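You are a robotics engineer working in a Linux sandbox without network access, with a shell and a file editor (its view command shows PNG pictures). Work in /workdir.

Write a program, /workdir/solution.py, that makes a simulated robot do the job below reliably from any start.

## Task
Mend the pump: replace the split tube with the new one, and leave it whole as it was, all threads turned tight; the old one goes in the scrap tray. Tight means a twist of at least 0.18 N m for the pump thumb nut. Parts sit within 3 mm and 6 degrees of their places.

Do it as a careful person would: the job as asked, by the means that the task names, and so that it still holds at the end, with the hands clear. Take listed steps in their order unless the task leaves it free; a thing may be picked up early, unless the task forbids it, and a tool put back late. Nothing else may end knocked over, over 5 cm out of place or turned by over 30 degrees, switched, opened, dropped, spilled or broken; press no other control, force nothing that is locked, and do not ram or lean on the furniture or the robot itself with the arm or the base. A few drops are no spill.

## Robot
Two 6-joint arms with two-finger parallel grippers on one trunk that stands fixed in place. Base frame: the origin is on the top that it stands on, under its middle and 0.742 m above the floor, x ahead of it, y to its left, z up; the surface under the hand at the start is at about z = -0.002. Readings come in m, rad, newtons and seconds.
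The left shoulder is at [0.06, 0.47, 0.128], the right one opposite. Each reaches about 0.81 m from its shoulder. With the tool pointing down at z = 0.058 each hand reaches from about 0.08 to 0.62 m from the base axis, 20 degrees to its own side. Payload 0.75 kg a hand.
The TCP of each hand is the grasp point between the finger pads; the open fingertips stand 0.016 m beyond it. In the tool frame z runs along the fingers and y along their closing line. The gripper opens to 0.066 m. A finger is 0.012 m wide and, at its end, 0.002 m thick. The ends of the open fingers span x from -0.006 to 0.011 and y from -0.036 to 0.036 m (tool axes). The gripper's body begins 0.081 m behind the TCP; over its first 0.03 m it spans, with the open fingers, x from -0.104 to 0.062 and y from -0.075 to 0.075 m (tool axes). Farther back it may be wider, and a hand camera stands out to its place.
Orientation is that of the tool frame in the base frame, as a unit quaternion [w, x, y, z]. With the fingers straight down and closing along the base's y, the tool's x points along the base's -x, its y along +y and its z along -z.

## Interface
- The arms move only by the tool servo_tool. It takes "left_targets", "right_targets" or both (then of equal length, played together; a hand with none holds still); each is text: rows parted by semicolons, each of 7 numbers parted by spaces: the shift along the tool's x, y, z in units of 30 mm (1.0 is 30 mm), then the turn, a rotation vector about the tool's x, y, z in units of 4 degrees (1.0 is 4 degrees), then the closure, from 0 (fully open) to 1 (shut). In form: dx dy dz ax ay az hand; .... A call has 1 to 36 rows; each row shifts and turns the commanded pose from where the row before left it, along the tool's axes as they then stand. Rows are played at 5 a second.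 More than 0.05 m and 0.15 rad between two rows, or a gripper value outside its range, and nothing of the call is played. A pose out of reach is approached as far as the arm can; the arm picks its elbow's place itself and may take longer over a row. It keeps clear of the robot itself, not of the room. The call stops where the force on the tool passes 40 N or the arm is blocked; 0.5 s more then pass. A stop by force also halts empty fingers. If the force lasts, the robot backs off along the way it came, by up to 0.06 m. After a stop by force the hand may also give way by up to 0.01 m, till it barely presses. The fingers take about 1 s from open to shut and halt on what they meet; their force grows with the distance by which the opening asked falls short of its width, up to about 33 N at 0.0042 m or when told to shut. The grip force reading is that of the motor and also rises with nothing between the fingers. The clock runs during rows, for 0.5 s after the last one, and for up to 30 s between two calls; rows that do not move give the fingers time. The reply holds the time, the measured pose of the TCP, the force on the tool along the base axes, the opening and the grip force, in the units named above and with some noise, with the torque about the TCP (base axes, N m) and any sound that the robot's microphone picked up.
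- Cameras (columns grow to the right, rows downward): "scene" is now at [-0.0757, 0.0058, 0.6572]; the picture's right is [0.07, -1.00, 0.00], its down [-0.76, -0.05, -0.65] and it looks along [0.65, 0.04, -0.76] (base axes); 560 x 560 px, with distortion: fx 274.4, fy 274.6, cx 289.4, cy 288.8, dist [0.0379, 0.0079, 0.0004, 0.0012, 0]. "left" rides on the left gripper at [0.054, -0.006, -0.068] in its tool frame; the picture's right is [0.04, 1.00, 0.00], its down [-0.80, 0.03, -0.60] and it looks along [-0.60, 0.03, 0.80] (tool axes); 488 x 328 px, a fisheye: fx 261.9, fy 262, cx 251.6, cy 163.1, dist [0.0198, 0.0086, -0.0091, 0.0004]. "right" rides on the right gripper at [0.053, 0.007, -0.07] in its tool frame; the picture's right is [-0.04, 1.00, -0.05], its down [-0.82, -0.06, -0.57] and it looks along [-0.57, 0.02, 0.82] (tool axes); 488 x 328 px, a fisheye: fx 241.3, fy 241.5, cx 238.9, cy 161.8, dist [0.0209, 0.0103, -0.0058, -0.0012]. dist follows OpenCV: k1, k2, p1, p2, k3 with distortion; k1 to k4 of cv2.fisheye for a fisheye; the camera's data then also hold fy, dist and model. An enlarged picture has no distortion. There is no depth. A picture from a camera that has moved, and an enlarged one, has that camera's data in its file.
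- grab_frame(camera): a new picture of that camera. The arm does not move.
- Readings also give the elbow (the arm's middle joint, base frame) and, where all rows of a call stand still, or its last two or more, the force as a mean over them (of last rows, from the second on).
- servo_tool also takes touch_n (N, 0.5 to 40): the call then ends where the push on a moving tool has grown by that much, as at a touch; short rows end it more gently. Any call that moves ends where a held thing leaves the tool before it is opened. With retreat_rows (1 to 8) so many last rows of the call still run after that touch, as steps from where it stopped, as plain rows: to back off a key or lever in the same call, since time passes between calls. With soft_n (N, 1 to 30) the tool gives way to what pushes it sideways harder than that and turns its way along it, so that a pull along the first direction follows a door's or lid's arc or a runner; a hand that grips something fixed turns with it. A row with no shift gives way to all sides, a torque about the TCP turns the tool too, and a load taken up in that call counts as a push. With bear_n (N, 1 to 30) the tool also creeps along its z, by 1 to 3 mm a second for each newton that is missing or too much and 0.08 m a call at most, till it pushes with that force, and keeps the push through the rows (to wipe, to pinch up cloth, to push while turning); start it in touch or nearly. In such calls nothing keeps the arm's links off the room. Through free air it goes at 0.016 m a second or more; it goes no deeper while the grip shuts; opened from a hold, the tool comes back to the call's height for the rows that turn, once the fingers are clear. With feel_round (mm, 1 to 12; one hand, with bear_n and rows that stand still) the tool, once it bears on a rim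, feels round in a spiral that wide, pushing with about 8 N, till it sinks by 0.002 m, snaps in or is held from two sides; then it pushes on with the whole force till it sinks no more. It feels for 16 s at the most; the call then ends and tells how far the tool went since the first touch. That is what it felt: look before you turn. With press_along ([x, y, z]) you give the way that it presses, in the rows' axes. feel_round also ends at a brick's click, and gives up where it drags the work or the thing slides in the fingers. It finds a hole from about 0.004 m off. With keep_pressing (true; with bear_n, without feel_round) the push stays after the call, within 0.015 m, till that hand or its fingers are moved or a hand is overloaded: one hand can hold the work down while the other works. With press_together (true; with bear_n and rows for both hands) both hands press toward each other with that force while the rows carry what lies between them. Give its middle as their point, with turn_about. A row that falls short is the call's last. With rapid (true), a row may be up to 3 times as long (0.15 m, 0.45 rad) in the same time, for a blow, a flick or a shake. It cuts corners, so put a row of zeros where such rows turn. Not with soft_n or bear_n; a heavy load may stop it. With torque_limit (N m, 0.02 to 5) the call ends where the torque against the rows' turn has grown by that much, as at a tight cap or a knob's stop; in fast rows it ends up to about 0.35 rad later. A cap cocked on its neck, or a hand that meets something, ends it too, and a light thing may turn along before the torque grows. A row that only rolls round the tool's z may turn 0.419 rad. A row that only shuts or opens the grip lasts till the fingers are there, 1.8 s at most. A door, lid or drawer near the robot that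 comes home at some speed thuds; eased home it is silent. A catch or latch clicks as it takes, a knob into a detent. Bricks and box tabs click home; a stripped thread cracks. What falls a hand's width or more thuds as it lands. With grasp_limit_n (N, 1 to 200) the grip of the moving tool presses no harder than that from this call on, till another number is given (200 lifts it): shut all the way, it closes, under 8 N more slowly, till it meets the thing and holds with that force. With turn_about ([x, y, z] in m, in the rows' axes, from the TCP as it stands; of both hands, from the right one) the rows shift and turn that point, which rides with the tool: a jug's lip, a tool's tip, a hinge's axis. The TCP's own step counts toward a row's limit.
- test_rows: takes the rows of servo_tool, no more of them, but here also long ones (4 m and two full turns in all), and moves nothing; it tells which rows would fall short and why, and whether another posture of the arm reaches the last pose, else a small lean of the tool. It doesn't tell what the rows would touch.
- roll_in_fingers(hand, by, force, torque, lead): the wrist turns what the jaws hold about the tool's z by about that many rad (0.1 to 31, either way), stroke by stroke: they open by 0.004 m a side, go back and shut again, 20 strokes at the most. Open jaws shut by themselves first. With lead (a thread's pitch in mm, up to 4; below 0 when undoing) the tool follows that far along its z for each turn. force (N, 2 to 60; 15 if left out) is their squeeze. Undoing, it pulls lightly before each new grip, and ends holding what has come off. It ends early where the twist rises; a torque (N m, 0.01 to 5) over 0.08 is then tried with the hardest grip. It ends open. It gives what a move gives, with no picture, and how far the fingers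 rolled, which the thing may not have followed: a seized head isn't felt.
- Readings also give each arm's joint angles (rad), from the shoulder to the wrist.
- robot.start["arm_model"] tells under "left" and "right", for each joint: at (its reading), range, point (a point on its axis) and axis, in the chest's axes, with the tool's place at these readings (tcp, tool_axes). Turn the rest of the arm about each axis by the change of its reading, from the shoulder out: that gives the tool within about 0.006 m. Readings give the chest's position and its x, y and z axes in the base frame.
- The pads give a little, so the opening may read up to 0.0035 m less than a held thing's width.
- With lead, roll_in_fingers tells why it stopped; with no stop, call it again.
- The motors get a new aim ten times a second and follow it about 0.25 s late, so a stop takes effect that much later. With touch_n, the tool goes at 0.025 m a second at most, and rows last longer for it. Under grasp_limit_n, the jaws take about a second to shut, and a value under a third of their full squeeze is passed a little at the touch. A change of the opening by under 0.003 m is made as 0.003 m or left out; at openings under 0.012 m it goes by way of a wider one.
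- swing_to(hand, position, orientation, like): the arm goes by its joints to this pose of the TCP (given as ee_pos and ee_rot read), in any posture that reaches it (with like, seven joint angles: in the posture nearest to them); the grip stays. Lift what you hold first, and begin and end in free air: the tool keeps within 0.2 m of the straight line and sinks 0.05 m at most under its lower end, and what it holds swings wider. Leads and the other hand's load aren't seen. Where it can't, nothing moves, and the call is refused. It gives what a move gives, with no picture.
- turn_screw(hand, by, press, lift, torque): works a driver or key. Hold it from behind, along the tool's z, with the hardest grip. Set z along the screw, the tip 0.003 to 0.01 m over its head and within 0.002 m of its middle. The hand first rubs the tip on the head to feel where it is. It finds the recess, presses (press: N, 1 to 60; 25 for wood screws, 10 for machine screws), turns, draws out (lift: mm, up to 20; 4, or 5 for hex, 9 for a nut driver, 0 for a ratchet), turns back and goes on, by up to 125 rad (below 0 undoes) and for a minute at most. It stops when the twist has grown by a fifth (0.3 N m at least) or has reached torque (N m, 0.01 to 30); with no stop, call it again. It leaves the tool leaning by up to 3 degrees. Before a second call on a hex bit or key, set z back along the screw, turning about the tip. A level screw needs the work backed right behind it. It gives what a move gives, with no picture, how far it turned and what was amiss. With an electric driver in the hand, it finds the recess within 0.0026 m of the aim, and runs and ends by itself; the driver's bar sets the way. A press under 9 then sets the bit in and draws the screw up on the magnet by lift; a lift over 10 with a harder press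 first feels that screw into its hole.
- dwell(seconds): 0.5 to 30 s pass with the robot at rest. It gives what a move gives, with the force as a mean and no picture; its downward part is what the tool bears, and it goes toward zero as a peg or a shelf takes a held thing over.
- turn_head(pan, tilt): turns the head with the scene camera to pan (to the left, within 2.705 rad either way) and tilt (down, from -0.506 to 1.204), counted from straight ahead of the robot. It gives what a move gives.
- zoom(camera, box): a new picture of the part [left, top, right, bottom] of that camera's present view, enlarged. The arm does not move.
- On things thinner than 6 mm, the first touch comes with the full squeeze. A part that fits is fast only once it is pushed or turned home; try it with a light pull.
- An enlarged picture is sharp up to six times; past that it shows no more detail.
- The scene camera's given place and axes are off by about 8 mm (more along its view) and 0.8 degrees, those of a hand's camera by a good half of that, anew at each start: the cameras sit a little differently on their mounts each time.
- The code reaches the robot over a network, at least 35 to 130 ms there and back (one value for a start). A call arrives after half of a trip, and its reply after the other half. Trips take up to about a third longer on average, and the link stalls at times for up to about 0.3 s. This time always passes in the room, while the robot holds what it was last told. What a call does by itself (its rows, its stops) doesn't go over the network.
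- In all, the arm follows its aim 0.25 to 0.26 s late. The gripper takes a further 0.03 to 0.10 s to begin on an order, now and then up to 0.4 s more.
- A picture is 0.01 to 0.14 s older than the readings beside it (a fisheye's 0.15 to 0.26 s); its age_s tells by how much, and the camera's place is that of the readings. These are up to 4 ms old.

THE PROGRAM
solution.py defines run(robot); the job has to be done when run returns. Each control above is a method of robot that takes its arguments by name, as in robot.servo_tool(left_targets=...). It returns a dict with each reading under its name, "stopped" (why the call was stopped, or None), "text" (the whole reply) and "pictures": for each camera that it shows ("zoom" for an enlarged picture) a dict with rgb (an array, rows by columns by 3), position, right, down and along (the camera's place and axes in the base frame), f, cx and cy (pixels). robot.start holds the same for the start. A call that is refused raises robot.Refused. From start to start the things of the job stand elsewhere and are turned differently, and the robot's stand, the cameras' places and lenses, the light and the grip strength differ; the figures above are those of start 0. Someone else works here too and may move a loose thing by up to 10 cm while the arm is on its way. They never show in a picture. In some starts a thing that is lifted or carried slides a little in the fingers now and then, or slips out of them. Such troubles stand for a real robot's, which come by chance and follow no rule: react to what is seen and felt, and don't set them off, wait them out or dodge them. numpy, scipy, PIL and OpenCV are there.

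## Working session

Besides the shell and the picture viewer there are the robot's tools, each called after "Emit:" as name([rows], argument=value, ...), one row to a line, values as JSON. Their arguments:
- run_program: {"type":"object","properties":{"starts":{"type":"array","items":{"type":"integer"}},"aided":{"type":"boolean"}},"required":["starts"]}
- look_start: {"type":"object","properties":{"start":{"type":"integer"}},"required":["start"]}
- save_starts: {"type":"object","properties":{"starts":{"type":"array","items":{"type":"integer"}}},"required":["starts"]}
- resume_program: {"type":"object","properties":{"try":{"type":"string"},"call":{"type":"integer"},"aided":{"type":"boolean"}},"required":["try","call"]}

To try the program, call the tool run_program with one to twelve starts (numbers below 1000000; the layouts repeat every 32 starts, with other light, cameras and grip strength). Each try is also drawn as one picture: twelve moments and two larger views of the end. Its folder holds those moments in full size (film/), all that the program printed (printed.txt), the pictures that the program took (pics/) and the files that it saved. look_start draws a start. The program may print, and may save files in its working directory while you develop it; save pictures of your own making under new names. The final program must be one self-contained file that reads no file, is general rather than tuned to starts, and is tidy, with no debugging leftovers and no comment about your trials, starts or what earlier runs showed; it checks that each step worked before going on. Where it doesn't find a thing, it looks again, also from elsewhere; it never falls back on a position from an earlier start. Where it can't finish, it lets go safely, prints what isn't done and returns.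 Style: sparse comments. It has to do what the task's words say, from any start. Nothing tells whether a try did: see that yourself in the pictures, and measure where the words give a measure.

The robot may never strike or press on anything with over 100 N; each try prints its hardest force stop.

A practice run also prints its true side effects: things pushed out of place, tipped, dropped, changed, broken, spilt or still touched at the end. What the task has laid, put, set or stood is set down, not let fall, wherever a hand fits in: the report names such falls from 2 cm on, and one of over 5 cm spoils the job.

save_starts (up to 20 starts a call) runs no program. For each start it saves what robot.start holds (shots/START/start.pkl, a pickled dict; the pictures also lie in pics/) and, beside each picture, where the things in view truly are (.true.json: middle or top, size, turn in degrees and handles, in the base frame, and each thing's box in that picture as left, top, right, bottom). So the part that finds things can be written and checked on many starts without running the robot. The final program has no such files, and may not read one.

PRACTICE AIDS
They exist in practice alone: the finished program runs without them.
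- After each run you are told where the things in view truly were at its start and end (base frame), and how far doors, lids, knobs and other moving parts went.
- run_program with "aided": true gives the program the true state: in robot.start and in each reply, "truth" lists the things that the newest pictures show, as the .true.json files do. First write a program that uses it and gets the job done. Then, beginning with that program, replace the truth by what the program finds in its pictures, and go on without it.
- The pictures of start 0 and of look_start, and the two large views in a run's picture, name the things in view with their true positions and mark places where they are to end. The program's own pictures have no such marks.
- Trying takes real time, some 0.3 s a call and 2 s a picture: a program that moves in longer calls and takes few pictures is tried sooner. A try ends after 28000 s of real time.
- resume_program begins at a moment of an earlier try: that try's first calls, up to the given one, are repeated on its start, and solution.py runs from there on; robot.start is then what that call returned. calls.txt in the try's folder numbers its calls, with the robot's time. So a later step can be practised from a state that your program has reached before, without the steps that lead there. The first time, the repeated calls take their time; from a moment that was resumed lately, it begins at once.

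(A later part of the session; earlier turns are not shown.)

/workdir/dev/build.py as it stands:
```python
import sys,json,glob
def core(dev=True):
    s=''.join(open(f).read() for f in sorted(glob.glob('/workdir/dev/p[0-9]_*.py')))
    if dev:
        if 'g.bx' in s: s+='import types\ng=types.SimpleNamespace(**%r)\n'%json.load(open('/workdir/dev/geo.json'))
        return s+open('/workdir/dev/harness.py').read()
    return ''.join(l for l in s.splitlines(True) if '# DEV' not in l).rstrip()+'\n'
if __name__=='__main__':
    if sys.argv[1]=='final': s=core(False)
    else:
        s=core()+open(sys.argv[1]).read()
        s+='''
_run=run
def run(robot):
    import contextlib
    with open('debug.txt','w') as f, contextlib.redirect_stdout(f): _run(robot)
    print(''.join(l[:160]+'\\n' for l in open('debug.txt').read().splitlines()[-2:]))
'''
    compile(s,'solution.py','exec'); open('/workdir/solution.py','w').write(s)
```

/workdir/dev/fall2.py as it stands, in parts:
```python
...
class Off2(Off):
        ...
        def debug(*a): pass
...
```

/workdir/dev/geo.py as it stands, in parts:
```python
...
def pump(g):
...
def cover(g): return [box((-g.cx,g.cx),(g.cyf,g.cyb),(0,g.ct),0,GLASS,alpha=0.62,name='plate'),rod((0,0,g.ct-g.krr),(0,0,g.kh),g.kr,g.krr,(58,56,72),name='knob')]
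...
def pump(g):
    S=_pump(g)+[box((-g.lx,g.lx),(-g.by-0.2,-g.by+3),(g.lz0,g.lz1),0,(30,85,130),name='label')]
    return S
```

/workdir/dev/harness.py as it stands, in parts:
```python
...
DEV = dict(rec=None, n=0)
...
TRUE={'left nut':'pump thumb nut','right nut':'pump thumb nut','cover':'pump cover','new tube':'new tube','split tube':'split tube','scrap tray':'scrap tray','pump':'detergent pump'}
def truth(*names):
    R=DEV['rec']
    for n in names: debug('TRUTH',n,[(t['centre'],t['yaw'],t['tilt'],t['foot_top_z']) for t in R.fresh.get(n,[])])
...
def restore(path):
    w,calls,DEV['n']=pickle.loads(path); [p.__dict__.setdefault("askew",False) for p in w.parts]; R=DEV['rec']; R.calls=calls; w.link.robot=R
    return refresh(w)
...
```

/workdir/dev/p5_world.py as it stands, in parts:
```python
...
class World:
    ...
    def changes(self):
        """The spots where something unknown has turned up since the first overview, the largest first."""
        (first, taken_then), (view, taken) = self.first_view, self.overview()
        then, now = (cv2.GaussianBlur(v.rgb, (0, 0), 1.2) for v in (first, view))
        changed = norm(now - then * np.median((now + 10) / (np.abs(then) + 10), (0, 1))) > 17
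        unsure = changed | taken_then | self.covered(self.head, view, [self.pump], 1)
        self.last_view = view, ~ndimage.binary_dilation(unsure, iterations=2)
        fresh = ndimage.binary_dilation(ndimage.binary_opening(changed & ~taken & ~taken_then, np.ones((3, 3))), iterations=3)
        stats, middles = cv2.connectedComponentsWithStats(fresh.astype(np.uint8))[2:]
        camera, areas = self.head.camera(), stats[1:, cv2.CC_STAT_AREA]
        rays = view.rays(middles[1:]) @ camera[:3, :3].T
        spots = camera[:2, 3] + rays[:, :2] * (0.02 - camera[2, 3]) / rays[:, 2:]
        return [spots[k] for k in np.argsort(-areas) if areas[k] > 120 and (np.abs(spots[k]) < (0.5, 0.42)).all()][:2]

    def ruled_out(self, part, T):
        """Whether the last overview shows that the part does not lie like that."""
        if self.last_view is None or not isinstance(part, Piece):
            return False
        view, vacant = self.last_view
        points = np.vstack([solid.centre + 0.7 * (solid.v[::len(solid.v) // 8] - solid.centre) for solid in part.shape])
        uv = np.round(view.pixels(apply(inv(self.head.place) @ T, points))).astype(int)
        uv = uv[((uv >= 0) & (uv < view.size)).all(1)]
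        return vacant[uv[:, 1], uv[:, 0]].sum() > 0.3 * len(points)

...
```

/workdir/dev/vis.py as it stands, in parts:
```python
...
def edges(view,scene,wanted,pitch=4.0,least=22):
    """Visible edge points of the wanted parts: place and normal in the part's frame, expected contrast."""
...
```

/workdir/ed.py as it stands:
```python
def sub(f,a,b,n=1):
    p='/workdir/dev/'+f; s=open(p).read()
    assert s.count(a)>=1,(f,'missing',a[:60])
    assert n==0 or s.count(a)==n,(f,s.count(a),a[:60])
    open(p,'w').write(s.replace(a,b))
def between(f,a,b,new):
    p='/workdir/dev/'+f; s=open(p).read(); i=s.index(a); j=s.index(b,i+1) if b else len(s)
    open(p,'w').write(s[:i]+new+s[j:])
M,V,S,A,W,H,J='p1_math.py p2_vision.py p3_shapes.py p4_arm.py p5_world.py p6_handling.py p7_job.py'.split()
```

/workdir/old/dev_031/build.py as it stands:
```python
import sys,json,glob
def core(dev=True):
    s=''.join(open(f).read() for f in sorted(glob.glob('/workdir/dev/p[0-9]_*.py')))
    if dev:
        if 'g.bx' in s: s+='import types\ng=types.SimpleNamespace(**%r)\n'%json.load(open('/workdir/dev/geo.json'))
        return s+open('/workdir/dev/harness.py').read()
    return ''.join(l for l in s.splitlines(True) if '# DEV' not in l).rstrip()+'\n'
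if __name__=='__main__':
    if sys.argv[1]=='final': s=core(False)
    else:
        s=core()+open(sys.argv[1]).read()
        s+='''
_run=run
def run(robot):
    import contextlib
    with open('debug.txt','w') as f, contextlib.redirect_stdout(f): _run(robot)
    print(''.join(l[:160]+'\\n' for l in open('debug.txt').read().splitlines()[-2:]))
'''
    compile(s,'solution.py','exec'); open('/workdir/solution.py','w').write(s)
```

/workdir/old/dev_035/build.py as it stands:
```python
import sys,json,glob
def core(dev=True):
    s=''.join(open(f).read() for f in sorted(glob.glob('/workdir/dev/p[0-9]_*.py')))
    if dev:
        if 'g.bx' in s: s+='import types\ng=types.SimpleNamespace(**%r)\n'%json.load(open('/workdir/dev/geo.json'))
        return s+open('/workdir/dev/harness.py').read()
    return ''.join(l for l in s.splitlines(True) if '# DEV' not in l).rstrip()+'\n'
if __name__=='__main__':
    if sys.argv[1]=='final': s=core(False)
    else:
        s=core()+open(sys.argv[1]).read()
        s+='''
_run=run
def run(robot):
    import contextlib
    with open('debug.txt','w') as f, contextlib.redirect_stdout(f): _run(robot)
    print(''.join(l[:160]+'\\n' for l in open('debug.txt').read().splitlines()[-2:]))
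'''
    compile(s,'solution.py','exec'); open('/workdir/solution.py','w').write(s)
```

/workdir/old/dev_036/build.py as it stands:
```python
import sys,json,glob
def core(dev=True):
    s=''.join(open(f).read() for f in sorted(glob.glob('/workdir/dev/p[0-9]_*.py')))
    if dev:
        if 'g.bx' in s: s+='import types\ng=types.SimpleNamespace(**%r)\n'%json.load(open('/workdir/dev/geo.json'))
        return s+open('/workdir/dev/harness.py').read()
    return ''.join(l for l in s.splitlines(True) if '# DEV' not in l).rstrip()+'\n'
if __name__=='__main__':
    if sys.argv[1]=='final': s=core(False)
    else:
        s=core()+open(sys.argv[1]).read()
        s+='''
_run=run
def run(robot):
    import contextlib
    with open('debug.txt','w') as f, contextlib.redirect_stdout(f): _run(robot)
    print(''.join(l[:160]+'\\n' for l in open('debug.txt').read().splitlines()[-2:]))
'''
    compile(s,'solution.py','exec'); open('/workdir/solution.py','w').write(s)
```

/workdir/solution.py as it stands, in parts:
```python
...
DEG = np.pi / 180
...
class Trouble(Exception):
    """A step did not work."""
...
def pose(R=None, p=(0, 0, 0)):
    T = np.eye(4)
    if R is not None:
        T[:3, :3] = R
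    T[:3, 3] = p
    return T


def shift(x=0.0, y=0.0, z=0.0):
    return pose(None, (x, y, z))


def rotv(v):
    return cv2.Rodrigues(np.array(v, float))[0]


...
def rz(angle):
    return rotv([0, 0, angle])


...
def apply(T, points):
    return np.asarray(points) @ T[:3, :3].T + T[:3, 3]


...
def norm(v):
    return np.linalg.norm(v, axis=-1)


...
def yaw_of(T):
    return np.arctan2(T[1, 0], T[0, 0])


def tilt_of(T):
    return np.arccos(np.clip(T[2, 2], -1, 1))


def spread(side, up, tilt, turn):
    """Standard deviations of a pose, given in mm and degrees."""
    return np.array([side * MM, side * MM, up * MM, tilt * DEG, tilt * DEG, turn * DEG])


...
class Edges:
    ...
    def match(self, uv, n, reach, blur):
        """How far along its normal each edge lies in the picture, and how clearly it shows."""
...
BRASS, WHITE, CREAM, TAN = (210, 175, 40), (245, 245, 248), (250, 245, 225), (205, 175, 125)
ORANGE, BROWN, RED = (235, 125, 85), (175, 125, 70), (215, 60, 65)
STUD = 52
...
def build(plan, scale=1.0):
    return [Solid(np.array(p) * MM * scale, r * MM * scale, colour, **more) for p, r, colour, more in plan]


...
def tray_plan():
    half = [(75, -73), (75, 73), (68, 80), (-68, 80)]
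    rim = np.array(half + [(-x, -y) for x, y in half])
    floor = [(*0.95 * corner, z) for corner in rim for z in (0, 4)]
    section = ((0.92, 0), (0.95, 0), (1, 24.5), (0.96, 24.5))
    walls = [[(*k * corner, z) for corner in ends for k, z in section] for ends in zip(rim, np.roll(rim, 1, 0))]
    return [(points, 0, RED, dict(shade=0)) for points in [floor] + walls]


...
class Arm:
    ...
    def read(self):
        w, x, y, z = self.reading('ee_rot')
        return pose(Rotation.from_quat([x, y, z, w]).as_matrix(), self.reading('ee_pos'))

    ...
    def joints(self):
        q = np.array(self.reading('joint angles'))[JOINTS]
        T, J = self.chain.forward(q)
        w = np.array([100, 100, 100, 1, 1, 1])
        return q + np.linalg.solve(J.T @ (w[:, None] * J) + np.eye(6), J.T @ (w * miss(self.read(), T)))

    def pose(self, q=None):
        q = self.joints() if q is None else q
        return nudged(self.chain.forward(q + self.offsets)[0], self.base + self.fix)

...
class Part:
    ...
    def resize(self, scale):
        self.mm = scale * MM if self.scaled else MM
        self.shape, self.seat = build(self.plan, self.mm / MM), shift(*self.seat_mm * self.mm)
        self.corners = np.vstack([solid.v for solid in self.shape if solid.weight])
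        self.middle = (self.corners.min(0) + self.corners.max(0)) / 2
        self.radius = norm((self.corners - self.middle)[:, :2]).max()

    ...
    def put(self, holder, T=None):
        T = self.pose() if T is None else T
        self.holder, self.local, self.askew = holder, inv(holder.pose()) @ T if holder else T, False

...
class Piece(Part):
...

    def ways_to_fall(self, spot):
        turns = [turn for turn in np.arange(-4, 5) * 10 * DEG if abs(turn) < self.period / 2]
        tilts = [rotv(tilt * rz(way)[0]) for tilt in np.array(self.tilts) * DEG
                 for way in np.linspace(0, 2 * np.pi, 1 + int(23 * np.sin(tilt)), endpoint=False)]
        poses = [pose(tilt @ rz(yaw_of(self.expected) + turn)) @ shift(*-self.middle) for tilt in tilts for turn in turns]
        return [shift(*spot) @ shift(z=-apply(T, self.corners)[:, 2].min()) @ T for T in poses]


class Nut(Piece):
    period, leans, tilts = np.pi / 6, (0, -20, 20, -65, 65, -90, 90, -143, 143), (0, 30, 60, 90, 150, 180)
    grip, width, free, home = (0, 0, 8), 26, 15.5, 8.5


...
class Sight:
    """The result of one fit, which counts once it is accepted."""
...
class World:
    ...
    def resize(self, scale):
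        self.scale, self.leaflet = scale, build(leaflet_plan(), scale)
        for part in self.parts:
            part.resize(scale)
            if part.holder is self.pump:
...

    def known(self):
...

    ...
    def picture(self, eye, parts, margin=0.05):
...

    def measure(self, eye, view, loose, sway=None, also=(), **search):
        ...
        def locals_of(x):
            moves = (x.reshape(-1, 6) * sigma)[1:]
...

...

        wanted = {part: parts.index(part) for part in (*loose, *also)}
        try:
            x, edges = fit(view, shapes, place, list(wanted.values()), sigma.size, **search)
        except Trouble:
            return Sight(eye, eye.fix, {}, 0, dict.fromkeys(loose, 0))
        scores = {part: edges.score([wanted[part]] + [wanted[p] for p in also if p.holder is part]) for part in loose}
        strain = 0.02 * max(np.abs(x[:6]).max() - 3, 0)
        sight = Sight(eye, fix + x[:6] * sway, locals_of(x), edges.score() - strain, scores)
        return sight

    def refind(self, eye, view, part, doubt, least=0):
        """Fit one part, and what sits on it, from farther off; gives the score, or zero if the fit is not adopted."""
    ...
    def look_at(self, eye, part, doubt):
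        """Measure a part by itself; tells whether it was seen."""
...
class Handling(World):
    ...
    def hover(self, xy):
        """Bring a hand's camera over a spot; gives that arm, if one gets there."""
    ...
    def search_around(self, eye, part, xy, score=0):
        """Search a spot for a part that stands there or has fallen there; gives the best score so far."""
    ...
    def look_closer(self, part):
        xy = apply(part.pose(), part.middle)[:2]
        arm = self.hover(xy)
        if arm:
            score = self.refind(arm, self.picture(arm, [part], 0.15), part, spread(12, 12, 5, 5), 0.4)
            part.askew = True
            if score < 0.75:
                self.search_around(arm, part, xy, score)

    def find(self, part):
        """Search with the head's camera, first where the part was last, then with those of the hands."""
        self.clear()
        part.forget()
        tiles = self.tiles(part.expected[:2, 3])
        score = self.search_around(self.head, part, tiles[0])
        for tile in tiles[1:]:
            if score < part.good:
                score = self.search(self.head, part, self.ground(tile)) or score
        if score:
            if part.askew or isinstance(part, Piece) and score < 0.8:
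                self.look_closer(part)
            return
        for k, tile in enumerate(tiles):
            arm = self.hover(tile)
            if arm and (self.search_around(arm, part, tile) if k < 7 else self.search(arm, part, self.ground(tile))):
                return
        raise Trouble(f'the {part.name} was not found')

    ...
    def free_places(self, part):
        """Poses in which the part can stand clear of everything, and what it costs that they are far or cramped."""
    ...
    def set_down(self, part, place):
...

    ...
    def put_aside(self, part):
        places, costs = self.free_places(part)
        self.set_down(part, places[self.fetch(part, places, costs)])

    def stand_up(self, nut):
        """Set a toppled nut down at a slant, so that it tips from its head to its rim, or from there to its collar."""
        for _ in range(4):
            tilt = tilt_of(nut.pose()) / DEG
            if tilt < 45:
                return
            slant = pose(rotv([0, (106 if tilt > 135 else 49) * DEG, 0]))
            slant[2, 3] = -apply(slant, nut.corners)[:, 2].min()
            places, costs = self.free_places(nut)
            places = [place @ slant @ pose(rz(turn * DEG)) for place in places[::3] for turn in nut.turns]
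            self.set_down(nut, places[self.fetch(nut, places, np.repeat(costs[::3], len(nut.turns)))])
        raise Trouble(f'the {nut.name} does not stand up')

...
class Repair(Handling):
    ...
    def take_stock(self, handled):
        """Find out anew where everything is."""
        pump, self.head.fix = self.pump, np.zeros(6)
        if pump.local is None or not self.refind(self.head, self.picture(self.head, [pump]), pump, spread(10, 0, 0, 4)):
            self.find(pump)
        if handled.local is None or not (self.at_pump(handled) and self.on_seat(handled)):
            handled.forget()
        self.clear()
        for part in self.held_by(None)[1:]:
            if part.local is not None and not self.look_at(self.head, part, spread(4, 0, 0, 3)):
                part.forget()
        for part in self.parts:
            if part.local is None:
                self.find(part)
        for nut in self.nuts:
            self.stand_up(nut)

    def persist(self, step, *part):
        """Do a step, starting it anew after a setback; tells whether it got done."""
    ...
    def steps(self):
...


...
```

```bash
cd /workdir && python3 - <<'E'
from ed import *
sub(S,"(215, 60, 65)","(170, 55, 65)")
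sub(S,"    return [(points, 0, RED, dict(shade=0)) for points in [floor] + walls]","    return [(floor, 0, RED, dict(shade=0, weight=0.05))] + [(wall, 0, RED, dict(shade=0)) for wall in walls]")
between(W,"        poses = [pose(tilt @ rz(","\n\nclass Nut",'''        return [shift(*spot) @ self.resting(tilt @ rz(yaw_of(self.expected) + turn)) for tilt in tilts for turn in turns]
''')
sub(W,"    def ways_to_fall(self, spot):",'''    def resting(self, R):
        """The pose in which the part, so turned, touches the ground at the origin."""
        T = pose(R) @ shift(*-self.middle)
        return shift(z=-apply(T, self.corners)[:, 2].min()) @ T

    def ways_to_fall(self, spot):''')
sub(H,'''            slant = pose(rotv([0, (106 if tilt > 135 else 49) * DEG, 0]))
            slant[2, 3] = -apply(slant, nut.corners)[:, 2].min()
''','''            slant = nut.resting(rotv([0, (106 if tilt > 135 else 49) * DEG, 0]))
''')
sub(H,'''        places, costs = self.free_places(part)
        self.set_down(part, places[self.fetch''','''        places, costs = self.free_places(part)
        held_sideways = part.holder in self.arms and part.local[2, 2] > -0.8
        if held_sideways:
            places = places @ part.resting(part.pose()[:3, :3])
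        self.set_down(part, places[self.fetch''')
between(W,"    def ruled_out","        view, vacant = self.last_view",'''    def ruled_out(self, part, T):
        """Whether the last overview shows that the part does not lie like that, or its twin lies there."""
        if self.last_view is None or not isinstance(part, Piece):
            return False
        twins = [other for other in self.known() if type(other) is type(part) and other is not part]
        if any(norm(apply(T, part.middle) - apply(twin.pose(), twin.middle)) < 0.016 for twin in twins):
            return True
''')
sub(H,'''        arm = self.hover(xy)
        if arm:
            score = self.refind(arm, self.picture(arm, [part], 0.15), part, spread(12, 12, 5, 5), 0.4)
            part.askew = True
''','''        arm, part.askew = self.hover(xy), True
        if arm:
            score = self.refind(arm, self.picture(arm, [part], 0.15), part, spread(12, 12, 5, 5), 0.4)
''')
sub(H,'''            if score < 0.75:
                self.search_around(arm, part, xy, score)
''','''            if score < 0.75:
                self.search_around(arm, part, xy, score)
        part.askew = True
''')
sub(H,"        arm, part.askew = self.hover(xy), True\n","        arm = self.hover(xy)\n")
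sub(H,"            if part.askew or isinstance(part, Piece) and score < 0.8:","            if isinstance(part, Piece) and (self.first_view or part.askew or score < 0.8):")
E
grep -H "CHECKPOINT trouble" runs/040_start{28,260}/debug.txt | cut -c6-; grep -H "CHECKPOINT trouble" runs/040_start269/debug.txt runs/039_start254/debug.txt | cut -c6- | tail -12
cat > dev/t16.py <<'E'
def trial(R):
    CK,FIRST=CKS[min(CKS,key=lambda t:abs(t-R.start['time_s']))]; un=lambda c:zlib.decompress(base64.b64decode(c))
    if FIRST<0:
        first=restore(un(CKS[-1][0])).first_view
    w=restore(un(CK)); w.tray.plan=tray_plan(); w.tray.resize(w.scale)
    if FIRST<0:
        FIRST=2; w.first_view,w.last_view=first,None; w.link.last=R.start; a=w.left; a.aim=a.joints(); a.closure=1.0; w.out=[a]; w.right.aim=w.right.joints()
        w.cover.put(a,pose(w.cover.pose()[:3,:3],a.pose()[:3,3]-[0,0,.024]))
    step,part,_=w.steps()[FIRST]; n=[0]
    def s2(p):
        n[0]+=1
        if n[0]==1: raise Trouble('resumed')
        step(p)
    tiles=World.tiles; World.tiles=lambda s,n:tiles(s,n)[:5]
    find=Handling.find
    def find2(s,p):
        find(s,p); debug('FOUND',p.name,p.askew,apply(p.pose(),p.middle)*1e3,'yaw %.0f tilt %.0f'%(yaw_of(p.pose())/DEG,tilt_of(p.pose())/DEG)); truth(TRUE[p.name])
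    Handling.find=find2
    ok=FIRST==0 or w.persist(s2,part)
    ok=w.persist(w.let_go) and ok; debug('ALL DONE' if ok else 'GAVE UP')
E
cat > mk3.py <<'E'
import sys,base64,subprocess,re,zlib
D={}
for a in sys.argv[1:]:
    run,ck,k,*t=a.split(':'); l=[l for l in open(f'/workdir/runs/{run}/debug.txt') if l.strip().endswith('CHECKPOINT '+ck)][0]
    D[int(t[0] if t else re.match(r'\[\d+ (\d+)s',l).group(1))]=(base64.b64encode(zlib.compress(open(f'/workdir/runs/{run}/ck_{ck}.pkl','rb').read())),int(k))
open('/tmp/trial.py','w').write(f'import base64,zlib\nCKS={D!r}\n'+open('/workdir/dev/t16.py').read())
subprocess.run(['python3','dev/build.py','/tmp/trial.py']); print(list(D))
E
python3 mk3.py 038_start28:s2:-1:387 040_start28:s0:0:-1; ls -la solution.py
```

```text
040_start28/debug.txt:[221 398s] CHECKPOINT trouble221
040_start28/debug.txt:[299 472s] CHECKPOINT trouble299
040_start28/debug.txt:[327 489s] CHECKPOINT trouble327
040_start28/debug.txt:[339 499s] CHECKPOINT trouble339
040_start28/debug.txt:[351 510s] CHECKPOINT trouble351
040_start260/debug.txt:[257 468s] CHECKPOINT trouble257
040_start260/debug.txt:[318 531s] CHECKPOINT trouble318
040_start260/debug.txt:[336 541s] CHECKPOINT trouble336
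040_start260/debug.txt:[349 551s] CHECKPOINT trouble349
040_start260/debug.txt:[362 561s] CHECKPOINT trouble362
040_start269/debug.txt:[566 750s] CHECKPOINT trouble566
040_start269/debug.txt:[566 750s] CHECKPOINT trouble566
040_start269/debug.txt:[566 750s] CHECKPOINT trouble566
040_start269/debug.txt:[566 750s] CHECKPOINT trouble566
040_start269/debug.txt:[566 750s] CHECKPOINT trouble566
039_start254/debug.txt:[223 365s] CHECKPOINT trouble223
039_start254/debug.txt:[335 441s] CHECKPOINT trouble335
039_start254/debug.txt:[431 509s] CHECKPOINT trouble431
039_start254/debug.txt:[506 573s] CHECKPOINT trouble506
039_start254/debug.txt:[589 636s] CHECKPOINT trouble589
039_start254/debug.txt:[626 666s] CHECKPOINT trouble626
039_start254/debug.txt:[663 697s] CHECKPOINT trouble663
[387, -1]
-rw-r--r-- 1 agent agent 6460267 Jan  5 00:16 solution.py
```

Emit:
resume_program(try="037_start28", call=215, aided=true)

```text
start 28: the program ran to its end; ended at 462 s after 83 calls; force stops 0; side effects: none; picture: runs/041_start28/film.png
truly, at the start (base frame, m): pump rotor middle [0.273, 0.044, 0.065], turned -84.0 degrees; new tube middle [0.282, 0.22, 0.02], turned -16.0 degrees; pump cover middle [0.268, 0.043, 0.084], turned -84.0 degrees; pump thumb nut middle [0.263, 0.095, 0.088], turned -114.0 degrees; pump thumb nut middle [0.274, -0.008, 0.086], turned -84.0 degrees; split tube middle [0.252, 0.041, 0.071], turned -84.0 degrees; scrap tray top [0.317, -0.197, 0.009], turned 96.0 degrees; detergent pump middle [0.268, 0.043, 0.05], turned -84.0 degrees; scrap tray middle [0.317, -0.197, 0.018], turned 96.0 degrees; detergent pump board middle [0.287, 0.045, 0.005], turned -84.0 degrees; detergent pump leaflet middle [0.553, 0.053, 0.127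], turned -84.0 degrees
truly, at the end (base frame, m): pump rotor middle [0.273, 0.044, 0.065], turned -84.0 degrees; new tube middle [0.282, 0.22, 0.02], turned -16.0 degrees; pump cover middle [0.072, 0.179, 0.004], turned -84.0 degrees; pump thumb nut middle [0.153, 0.231, 0.012], turned -57.0 degrees; pump thumb nut middle [0.251, -0.071, 0.012], turned 6.0 degrees; split tube middle [0.252, 0.042, 0.071], turned -84.0 degrees; scrap tray top [0.317, -0.197, 0.009], turned 96.0 degrees; scrap tray middle [0.317, -0.197, 0.018], turned 96.0 degrees; detergent pump middle [0.269, 0.044, 0.05], turned -84.0 degrees; detergent pump board middle [0.287, 0.045, 0.005], turned -84.0 degrees; detergent pump leaflet middle [0.553, 0.053, 0.127], turned -84.0 degrees
[304 462s] ALL DONE
[304 462s] real time 123 cpu 24
```

```bash
cd /workdir && grep -E "Setback|FOUND|TRUTH|changes" runs/041_start28/debug.txt | cut -c1-150; python3 mk3.py 040_start28:trouble299:2 040_start260:trouble318:2 040_start269:trouble566:0 039_start254:trouble589:3
```

```text
Setback: resumed.
[229 391s] changes [array([159.4, 144.2]), array([ 149.6, -239.2]), array([136.7, 128.3]), array([265.1,  40.6])]
[263 413s] FOUND cover True [150.4 134.5  38.8] yaw -54 tilt 27
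[263 413s] TRUTH pump cover [([0.154, 0.138, 0.036], -54.0, 27, [-0.006, 0.078])]
[265 415s] changes [array([147.7, 220.2]), array([ 147.1, -239.7]), array([187.9, 147.5]), array([259.7,  91.7])]
[277 425s] FOUND left nut True [150.3 227.9  15. ] yaw 49 tilt 1
[277 425s] TRUTH pump thumb nut [([0.153, 0.231, 0.012], -57.0, 0, [0.005, 0.019]), ([0.251, -0.071, 0.012], 6.0, 0, [0.005, 0.019])]
[472, 531, 750, 636]
```

Emit:
resume_program(try="040_start260", call=318, aided=true)

```text
start 260: the program ran to its end; ended at 574 s after 40 calls; force stops 0; side effects: none; picture: runs/042_start260/film.png
truly, at the start (base frame, m): pump rotor middle [0.285, -0.057, 0.07], turned -95.0 degrees; new tube middle [0.348, 0.08, 0.025], turned 103.0 degrees; pump cover middle [0.281, -0.057, 0.09], turned -95.0 degrees; pump thumb nut middle [0.286, -0.005, 0.092], turned -95.0 degrees; pump thumb nut middle [0.277, -0.109, 0.092], turned -95.0 degrees; split tube middle [0.264, -0.055, 0.077], turned -95.0 degrees; scrap tray top [0.255, -0.309, 0.014], turned 86.0 degrees; detergent pump middle [0.281, -0.057, 0.055], turned -95.0 degrees; scrap tray middle [0.255, -0.309, 0.022], turned 86.0 degrees; detergent pump board middle [0.3, -0.058, 0.01], turned -95.0 degrees; detergent pump leaflet middle [0.564, -0.041, 0.131], turned -95.0 degrees
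truly, at the end (base frame, m): pump rotor middle [0.285, -0.058, 0.07], turned -95.0 degrees; new tube middle [0.348, 0.08, 0.025], turned 103.0 degrees; pump cover middle [0.098, -0.175, 0.009], turned -95.0 degrees; pump thumb nut middle [0.242, -0.172, 0.017], turned -140.0 degrees; pump thumb nut middle [0.306, -0.193, 0.017], turned -20.0 degrees; split tube middle [0.264, -0.056, 0.077], turned -95.0 degrees; scrap tray top [0.253, -0.347, 0.014], turned 105.0 degrees; scrap tray middle [0.253, -0.347, 0.022], turned 105.0 degrees; detergent pump middle [0.281, -0.057, 0.055], turned -95.0 degrees; detergent pump board middle [0.3, -0.058, 0.01], turned -95.0 degrees; detergent pump leaflet middle [0.564, -0.041, 0.131], turned -95.0 degrees
[358 574s] ALL DONE
[358 574s] real time 45 cpu 4
```

Emit:
resume_program(try="040_start28", call=299, aided=true)

```text
start 28: the program ran to its end; ended at 528 s after 52 calls; force stops 0; side effects: none; picture: runs/043_start28/film.png
truly, at the start (base frame, m): pump rotor middle [0.273, 0.044, 0.065], turned -84.0 degrees; new tube middle [0.282, 0.22, 0.02], turned -16.0 degrees; pump cover middle [0.268, 0.043, 0.084], turned -84.0 degrees; pump thumb nut middle [0.263, 0.095, 0.088], turned -114.0 degrees; pump thumb nut middle [0.274, -0.008, 0.086], turned -84.0 degrees; split tube middle [0.252, 0.041, 0.071], turned -84.0 degrees; scrap tray top [0.317, -0.197, 0.009], turned 96.0 degrees; detergent pump middle [0.268, 0.043, 0.05], turned -84.0 degrees; scrap tray middle [0.317, -0.197, 0.018], turned 96.0 degrees; detergent pump board middle [0.287, 0.045, 0.005], turned -84.0 degrees; detergent pump leaflet middle [0.553, 0.053, 0.127], turned -84.0 degrees
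truly, at the end (base frame, m): pump rotor middle [0.272, 0.044, 0.065], turned -84.0 degrees; new tube middle [0.282, 0.22, 0.02], turned -16.0 degrees; pump cover middle [0.084, 0.164, 0.004], turned -84.0 degrees; pump thumb nut middle [0.229, 0.246, 0.012], turned -89.0 degrees; pump thumb nut middle [0.294, -0.071, 0.012], turned 6.0 degrees; split tube middle [0.252, 0.042, 0.071], turned -84.0 degrees; scrap tray top [0.317, -0.197, 0.009], turned 96.0 degrees; scrap tray middle [0.317, -0.197, 0.018], turned 96.0 degrees; detergent pump middle [0.268, 0.044, 0.05], turned -84.0 degrees; detergent pump board middle [0.287, 0.045, 0.005], turned -84.0 degrees; detergent pump leaflet middle [0.553, 0.053, 0.127], turned -84.0 degrees
[351 528s] ALL DONE
[351 528s] real time 66 cpu 10
```

Emit:
resume_program(try="040_start269", call=566, aided=true)

```text
start 269: the program ran to its end; ended at 803 s after 52 calls; force stops 0; side effects: pump nut0 on the floor; picture: runs/044_start269/film.png
truly, at the start (base frame, m): pump rotor middle [0.327, 0.041, 0.069], turned -87.0 degrees; new tube middle [0.416, 0.203, 0.021], turned 2.0 degrees; pump cover middle [0.322, 0.041, 0.09], turned -87.0 degrees; pump thumb nut middle [0.319, 0.096, 0.092], turned -87.0 degrees; pump thumb nut middle [0.325, -0.015, 0.092], turned -87.0 degrees; split tube middle [0.304, 0.04, 0.076], turned -87.0 degrees; scrap tray top [0.324, -0.222, 0.01], turned 88.0 degrees; detergent pump middle [0.322, 0.041, 0.053], turned -87.0 degrees; detergent pump board middle [0.342, 0.042, 0.006], turned -87.0 degrees; scrap tray middle [0.324, -0.222, 0.018], turned 88.0 degrees; detergent pump leaflet middle [0.606, 0.022, 0.126], turned -83.0 degrees
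truly, at the end (base frame, m): pump rotor middle [0.327, 0.041, 0.069], turned -87.0 degrees; new tube middle [0.416, 0.203, 0.021], turned 2.0 degrees; pump cover middle [0.142, 0.116, 0.004], turned -87.0 degrees; pump thumb nut middle [1.189, -0.248, -0.739], turned -87.0 degrees; pump thumb nut middle [0.357, -0.082, 0.019], turned -127.0 degrees; split tube middle [0.305, 0.039, 0.083], turned -88.0 degrees; scrap tray top [0.324, -0.222, 0.01], turned 88.0 degrees; scrap tray middle [0.324, -0.222, 0.018], turned 88.0 degrees; detergent pump middle [0.323, 0.041, 0.053], turned -87.0 degrees; detergent pump board middle [0.342, 0.042, 0.006], turned -87.0 degrees
[618 803s] ALL DONE
[618 803s] real time 86 cpu 28
```

Emit:
resume_program(try="039_start254", call=589, aided=true)

```text
start 254: the program ran to its end; ended at 723 s after 69 calls; force stops 0; side effects: none; picture: runs/045_start254/film.png
truly, at the start (base frame, m): pump rotor middle [0.207, -0.021, 0.068], turned -79.0 degrees; new tube middle [0.246, 0.21, 0.021], turned 37.0 degrees; pump cover middle [0.202, -0.022, 0.089], turned -79.0 degrees; pump thumb nut middle [0.192, 0.032, 0.092], turned 177.0 degrees; pump thumb nut middle [0.213, -0.076, 0.092], turned -162.0 degrees; split tube middle [0.185, -0.025, 0.075], turned -79.0 degrees; scrap tray top [0.247, -0.271, 0.009], turned 100.0 degrees; detergent pump leaflet middle [0.479, -0.009, 0.126], turned -83.0 degrees; detergent pump middle [0.203, -0.022, 0.052], turned -79.0 degrees; scrap tray middle [0.247, -0.271, 0.017], turned 100.0 degrees; detergent pump board middle [0.222, -0.019, 0.005], turned -79.0 degrees
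truly, at the end (base frame, m): pump rotor middle [0.206, -0.022, 0.068], turned -80.0 degrees; new tube middle [0.191, 0.207, 0.021], turned -80.0 degrees; pump cover middle [0.052, -0.17, 0.003], turned -79.0 degrees; pump thumb nut middle [0.202, 0.103, 0.012], turned -49.0 degrees; pump thumb nut middle [0.187, -0.147, 0.012], turned -65.0 degrees; split tube middle [0.248, -0.266, 0.025], turned -170.0 degrees; scrap tray top [0.247, -0.272, 0.009], turned 100.0 degrees; scrap tray middle [0.247, -0.272, 0.017], turned 100.0 degrees; detergent pump middle [0.202, -0.023, 0.052], turned -80.0 degrees; detergent pump board middle [0.221, -0.019, 0.005], turned -79.0 degrees; detergent pump leaflet middle [0.479, -0.009, 0.126], turned -83.0 degrees
[658 724s] ALL DONE
[658 724s] real time 138 cpu 35
```

```bash
cd /workdir && python3 - <<'E'
from ed import *
sub(W,'''        fresh = ndimage.binary_dilation(ndimage.binary_opening(changed & ~taken & ~taken_then, np.ones((3, 3))), iterations=3)
        stats, middles = cv2.connectedComponentsWithStats(fresh.astype(np.uint8))[2:]
''','''        fresh = ndimage.binary_opening(changed & ~taken & ~taken_then, np.ones((3, 3)))
        stats, middles = cv2.connectedComponentsWithStats(np.uint8(ndimage.binary_dilation(fresh, iterations=3)))[2:]
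''')
sub(J,'''        pump, self.head.fix = self.pump, np.zeros(6)
        if pump.local is None or not self.refind(self.head, self.picture(self.head, [pump]), pump, spread(10, 0, 0, 4), 0.3):''',
'''        pump, head, self.head.fix = self.pump, self.head, np.zeros(6)
        if pump.local is None or not self.refind(head, self.picture(head, [pump]), pump, spread(10, 0, 0, 4), 0.3):''')
sub(J,"not self.look_at(self.head, part, spread(4, 0, 0, 3))","not self.look_at(head, part, spread(4, 0, 0, 3))")
sub(W,"        sight = Sight(eye, fix + x[:6] * sway, locals_of(x), edges.score() - strain, scores)\n","        sight = Sight(eye, fix + x[:6] * sway, locals_of(x), edges.score() - strain, scores)  # DEV\n")
sub(W,"        return sight\n\n    def refind","        return Sight(eye, fix + x[:6] * sway, locals_of(x), edges.score() - strain, scores)\n\n    def refind")
E
python3 dev/build.py final && cp solution.py old/final_046.py && mkdir -p old/dev_046 && cp dev/p*.py old/dev_046/ && wc -l solution.py && grep -n "debug\|DEV\|truth\|open(\|pickle" solution.py; awk 'length>124{print FILENAME": "FNR": "length}' solution.py; python3 -m pyflakes solution.py 2>&1 | head; diff old/final_036.py solution.py | grep '^>' | cut -c3- | sed -n '/def look_closer/,$p' | head -5; sed -n '/    def look_closer/,/    def at_pump/p' solution.py; ls -d runs/*start{1020,1021,1022,1023,1024,1026,1029,1033,1034,1038,1040,1046} 2>/dev/null
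```

```text
1683 solution.py
python3.13: No module named pyflakes
    def look_closer(self, part):
        xy = apply(part.pose(), part.middle)[:2]
        arm = self.hover(xy)
        if arm:
            score = self.refind(arm, self.picture(arm, [part], 0.15), part, spread(12, 12, 5, 5), 0.4)
            if score < 0.75:
                self.search_around(arm, part, xy, score)
        part.askew = True

    def find(self, part):
        """Search with the head's camera, the likely spots first, then with those of the hands."""
        self.clear()
        part.forget()
        spots, score = [part.expected[:2, 3]], 0
        if self.first_view and isinstance(part, Piece):
            seat = (self.pump.pose() @ part.seat)[:2, 3]
            spots = self.changes() + spots + ([seat] if 0.03 < norm(seat - spots[0]) < 0.16 else [])
        for spot in spots:
            if score < 0.75:
                score = self.search_around(self.head, part, spot, score)
        tiles = self.tiles(spots[-1])
        for tile in tiles:
            if score < part.good:
                score = self.search(self.head, part, self.ground(tile)) or score
        if score:
            if isinstance(part, Piece) and (self.first_view or part.askew or score < 0.8):
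                self.look_closer(part)
            return
        for k, tile in enumerate(spots + tiles):
            arm = self.hover(tile)
            if arm and (self.search_around(arm, part, tile) if k < 7 else self.search(arm, part, self.ground(tile))):
                return
        self.first_view = self.last_view = None
        raise Trouble(f'the {part.name} was not found')

    def at_pump(self, part):
```

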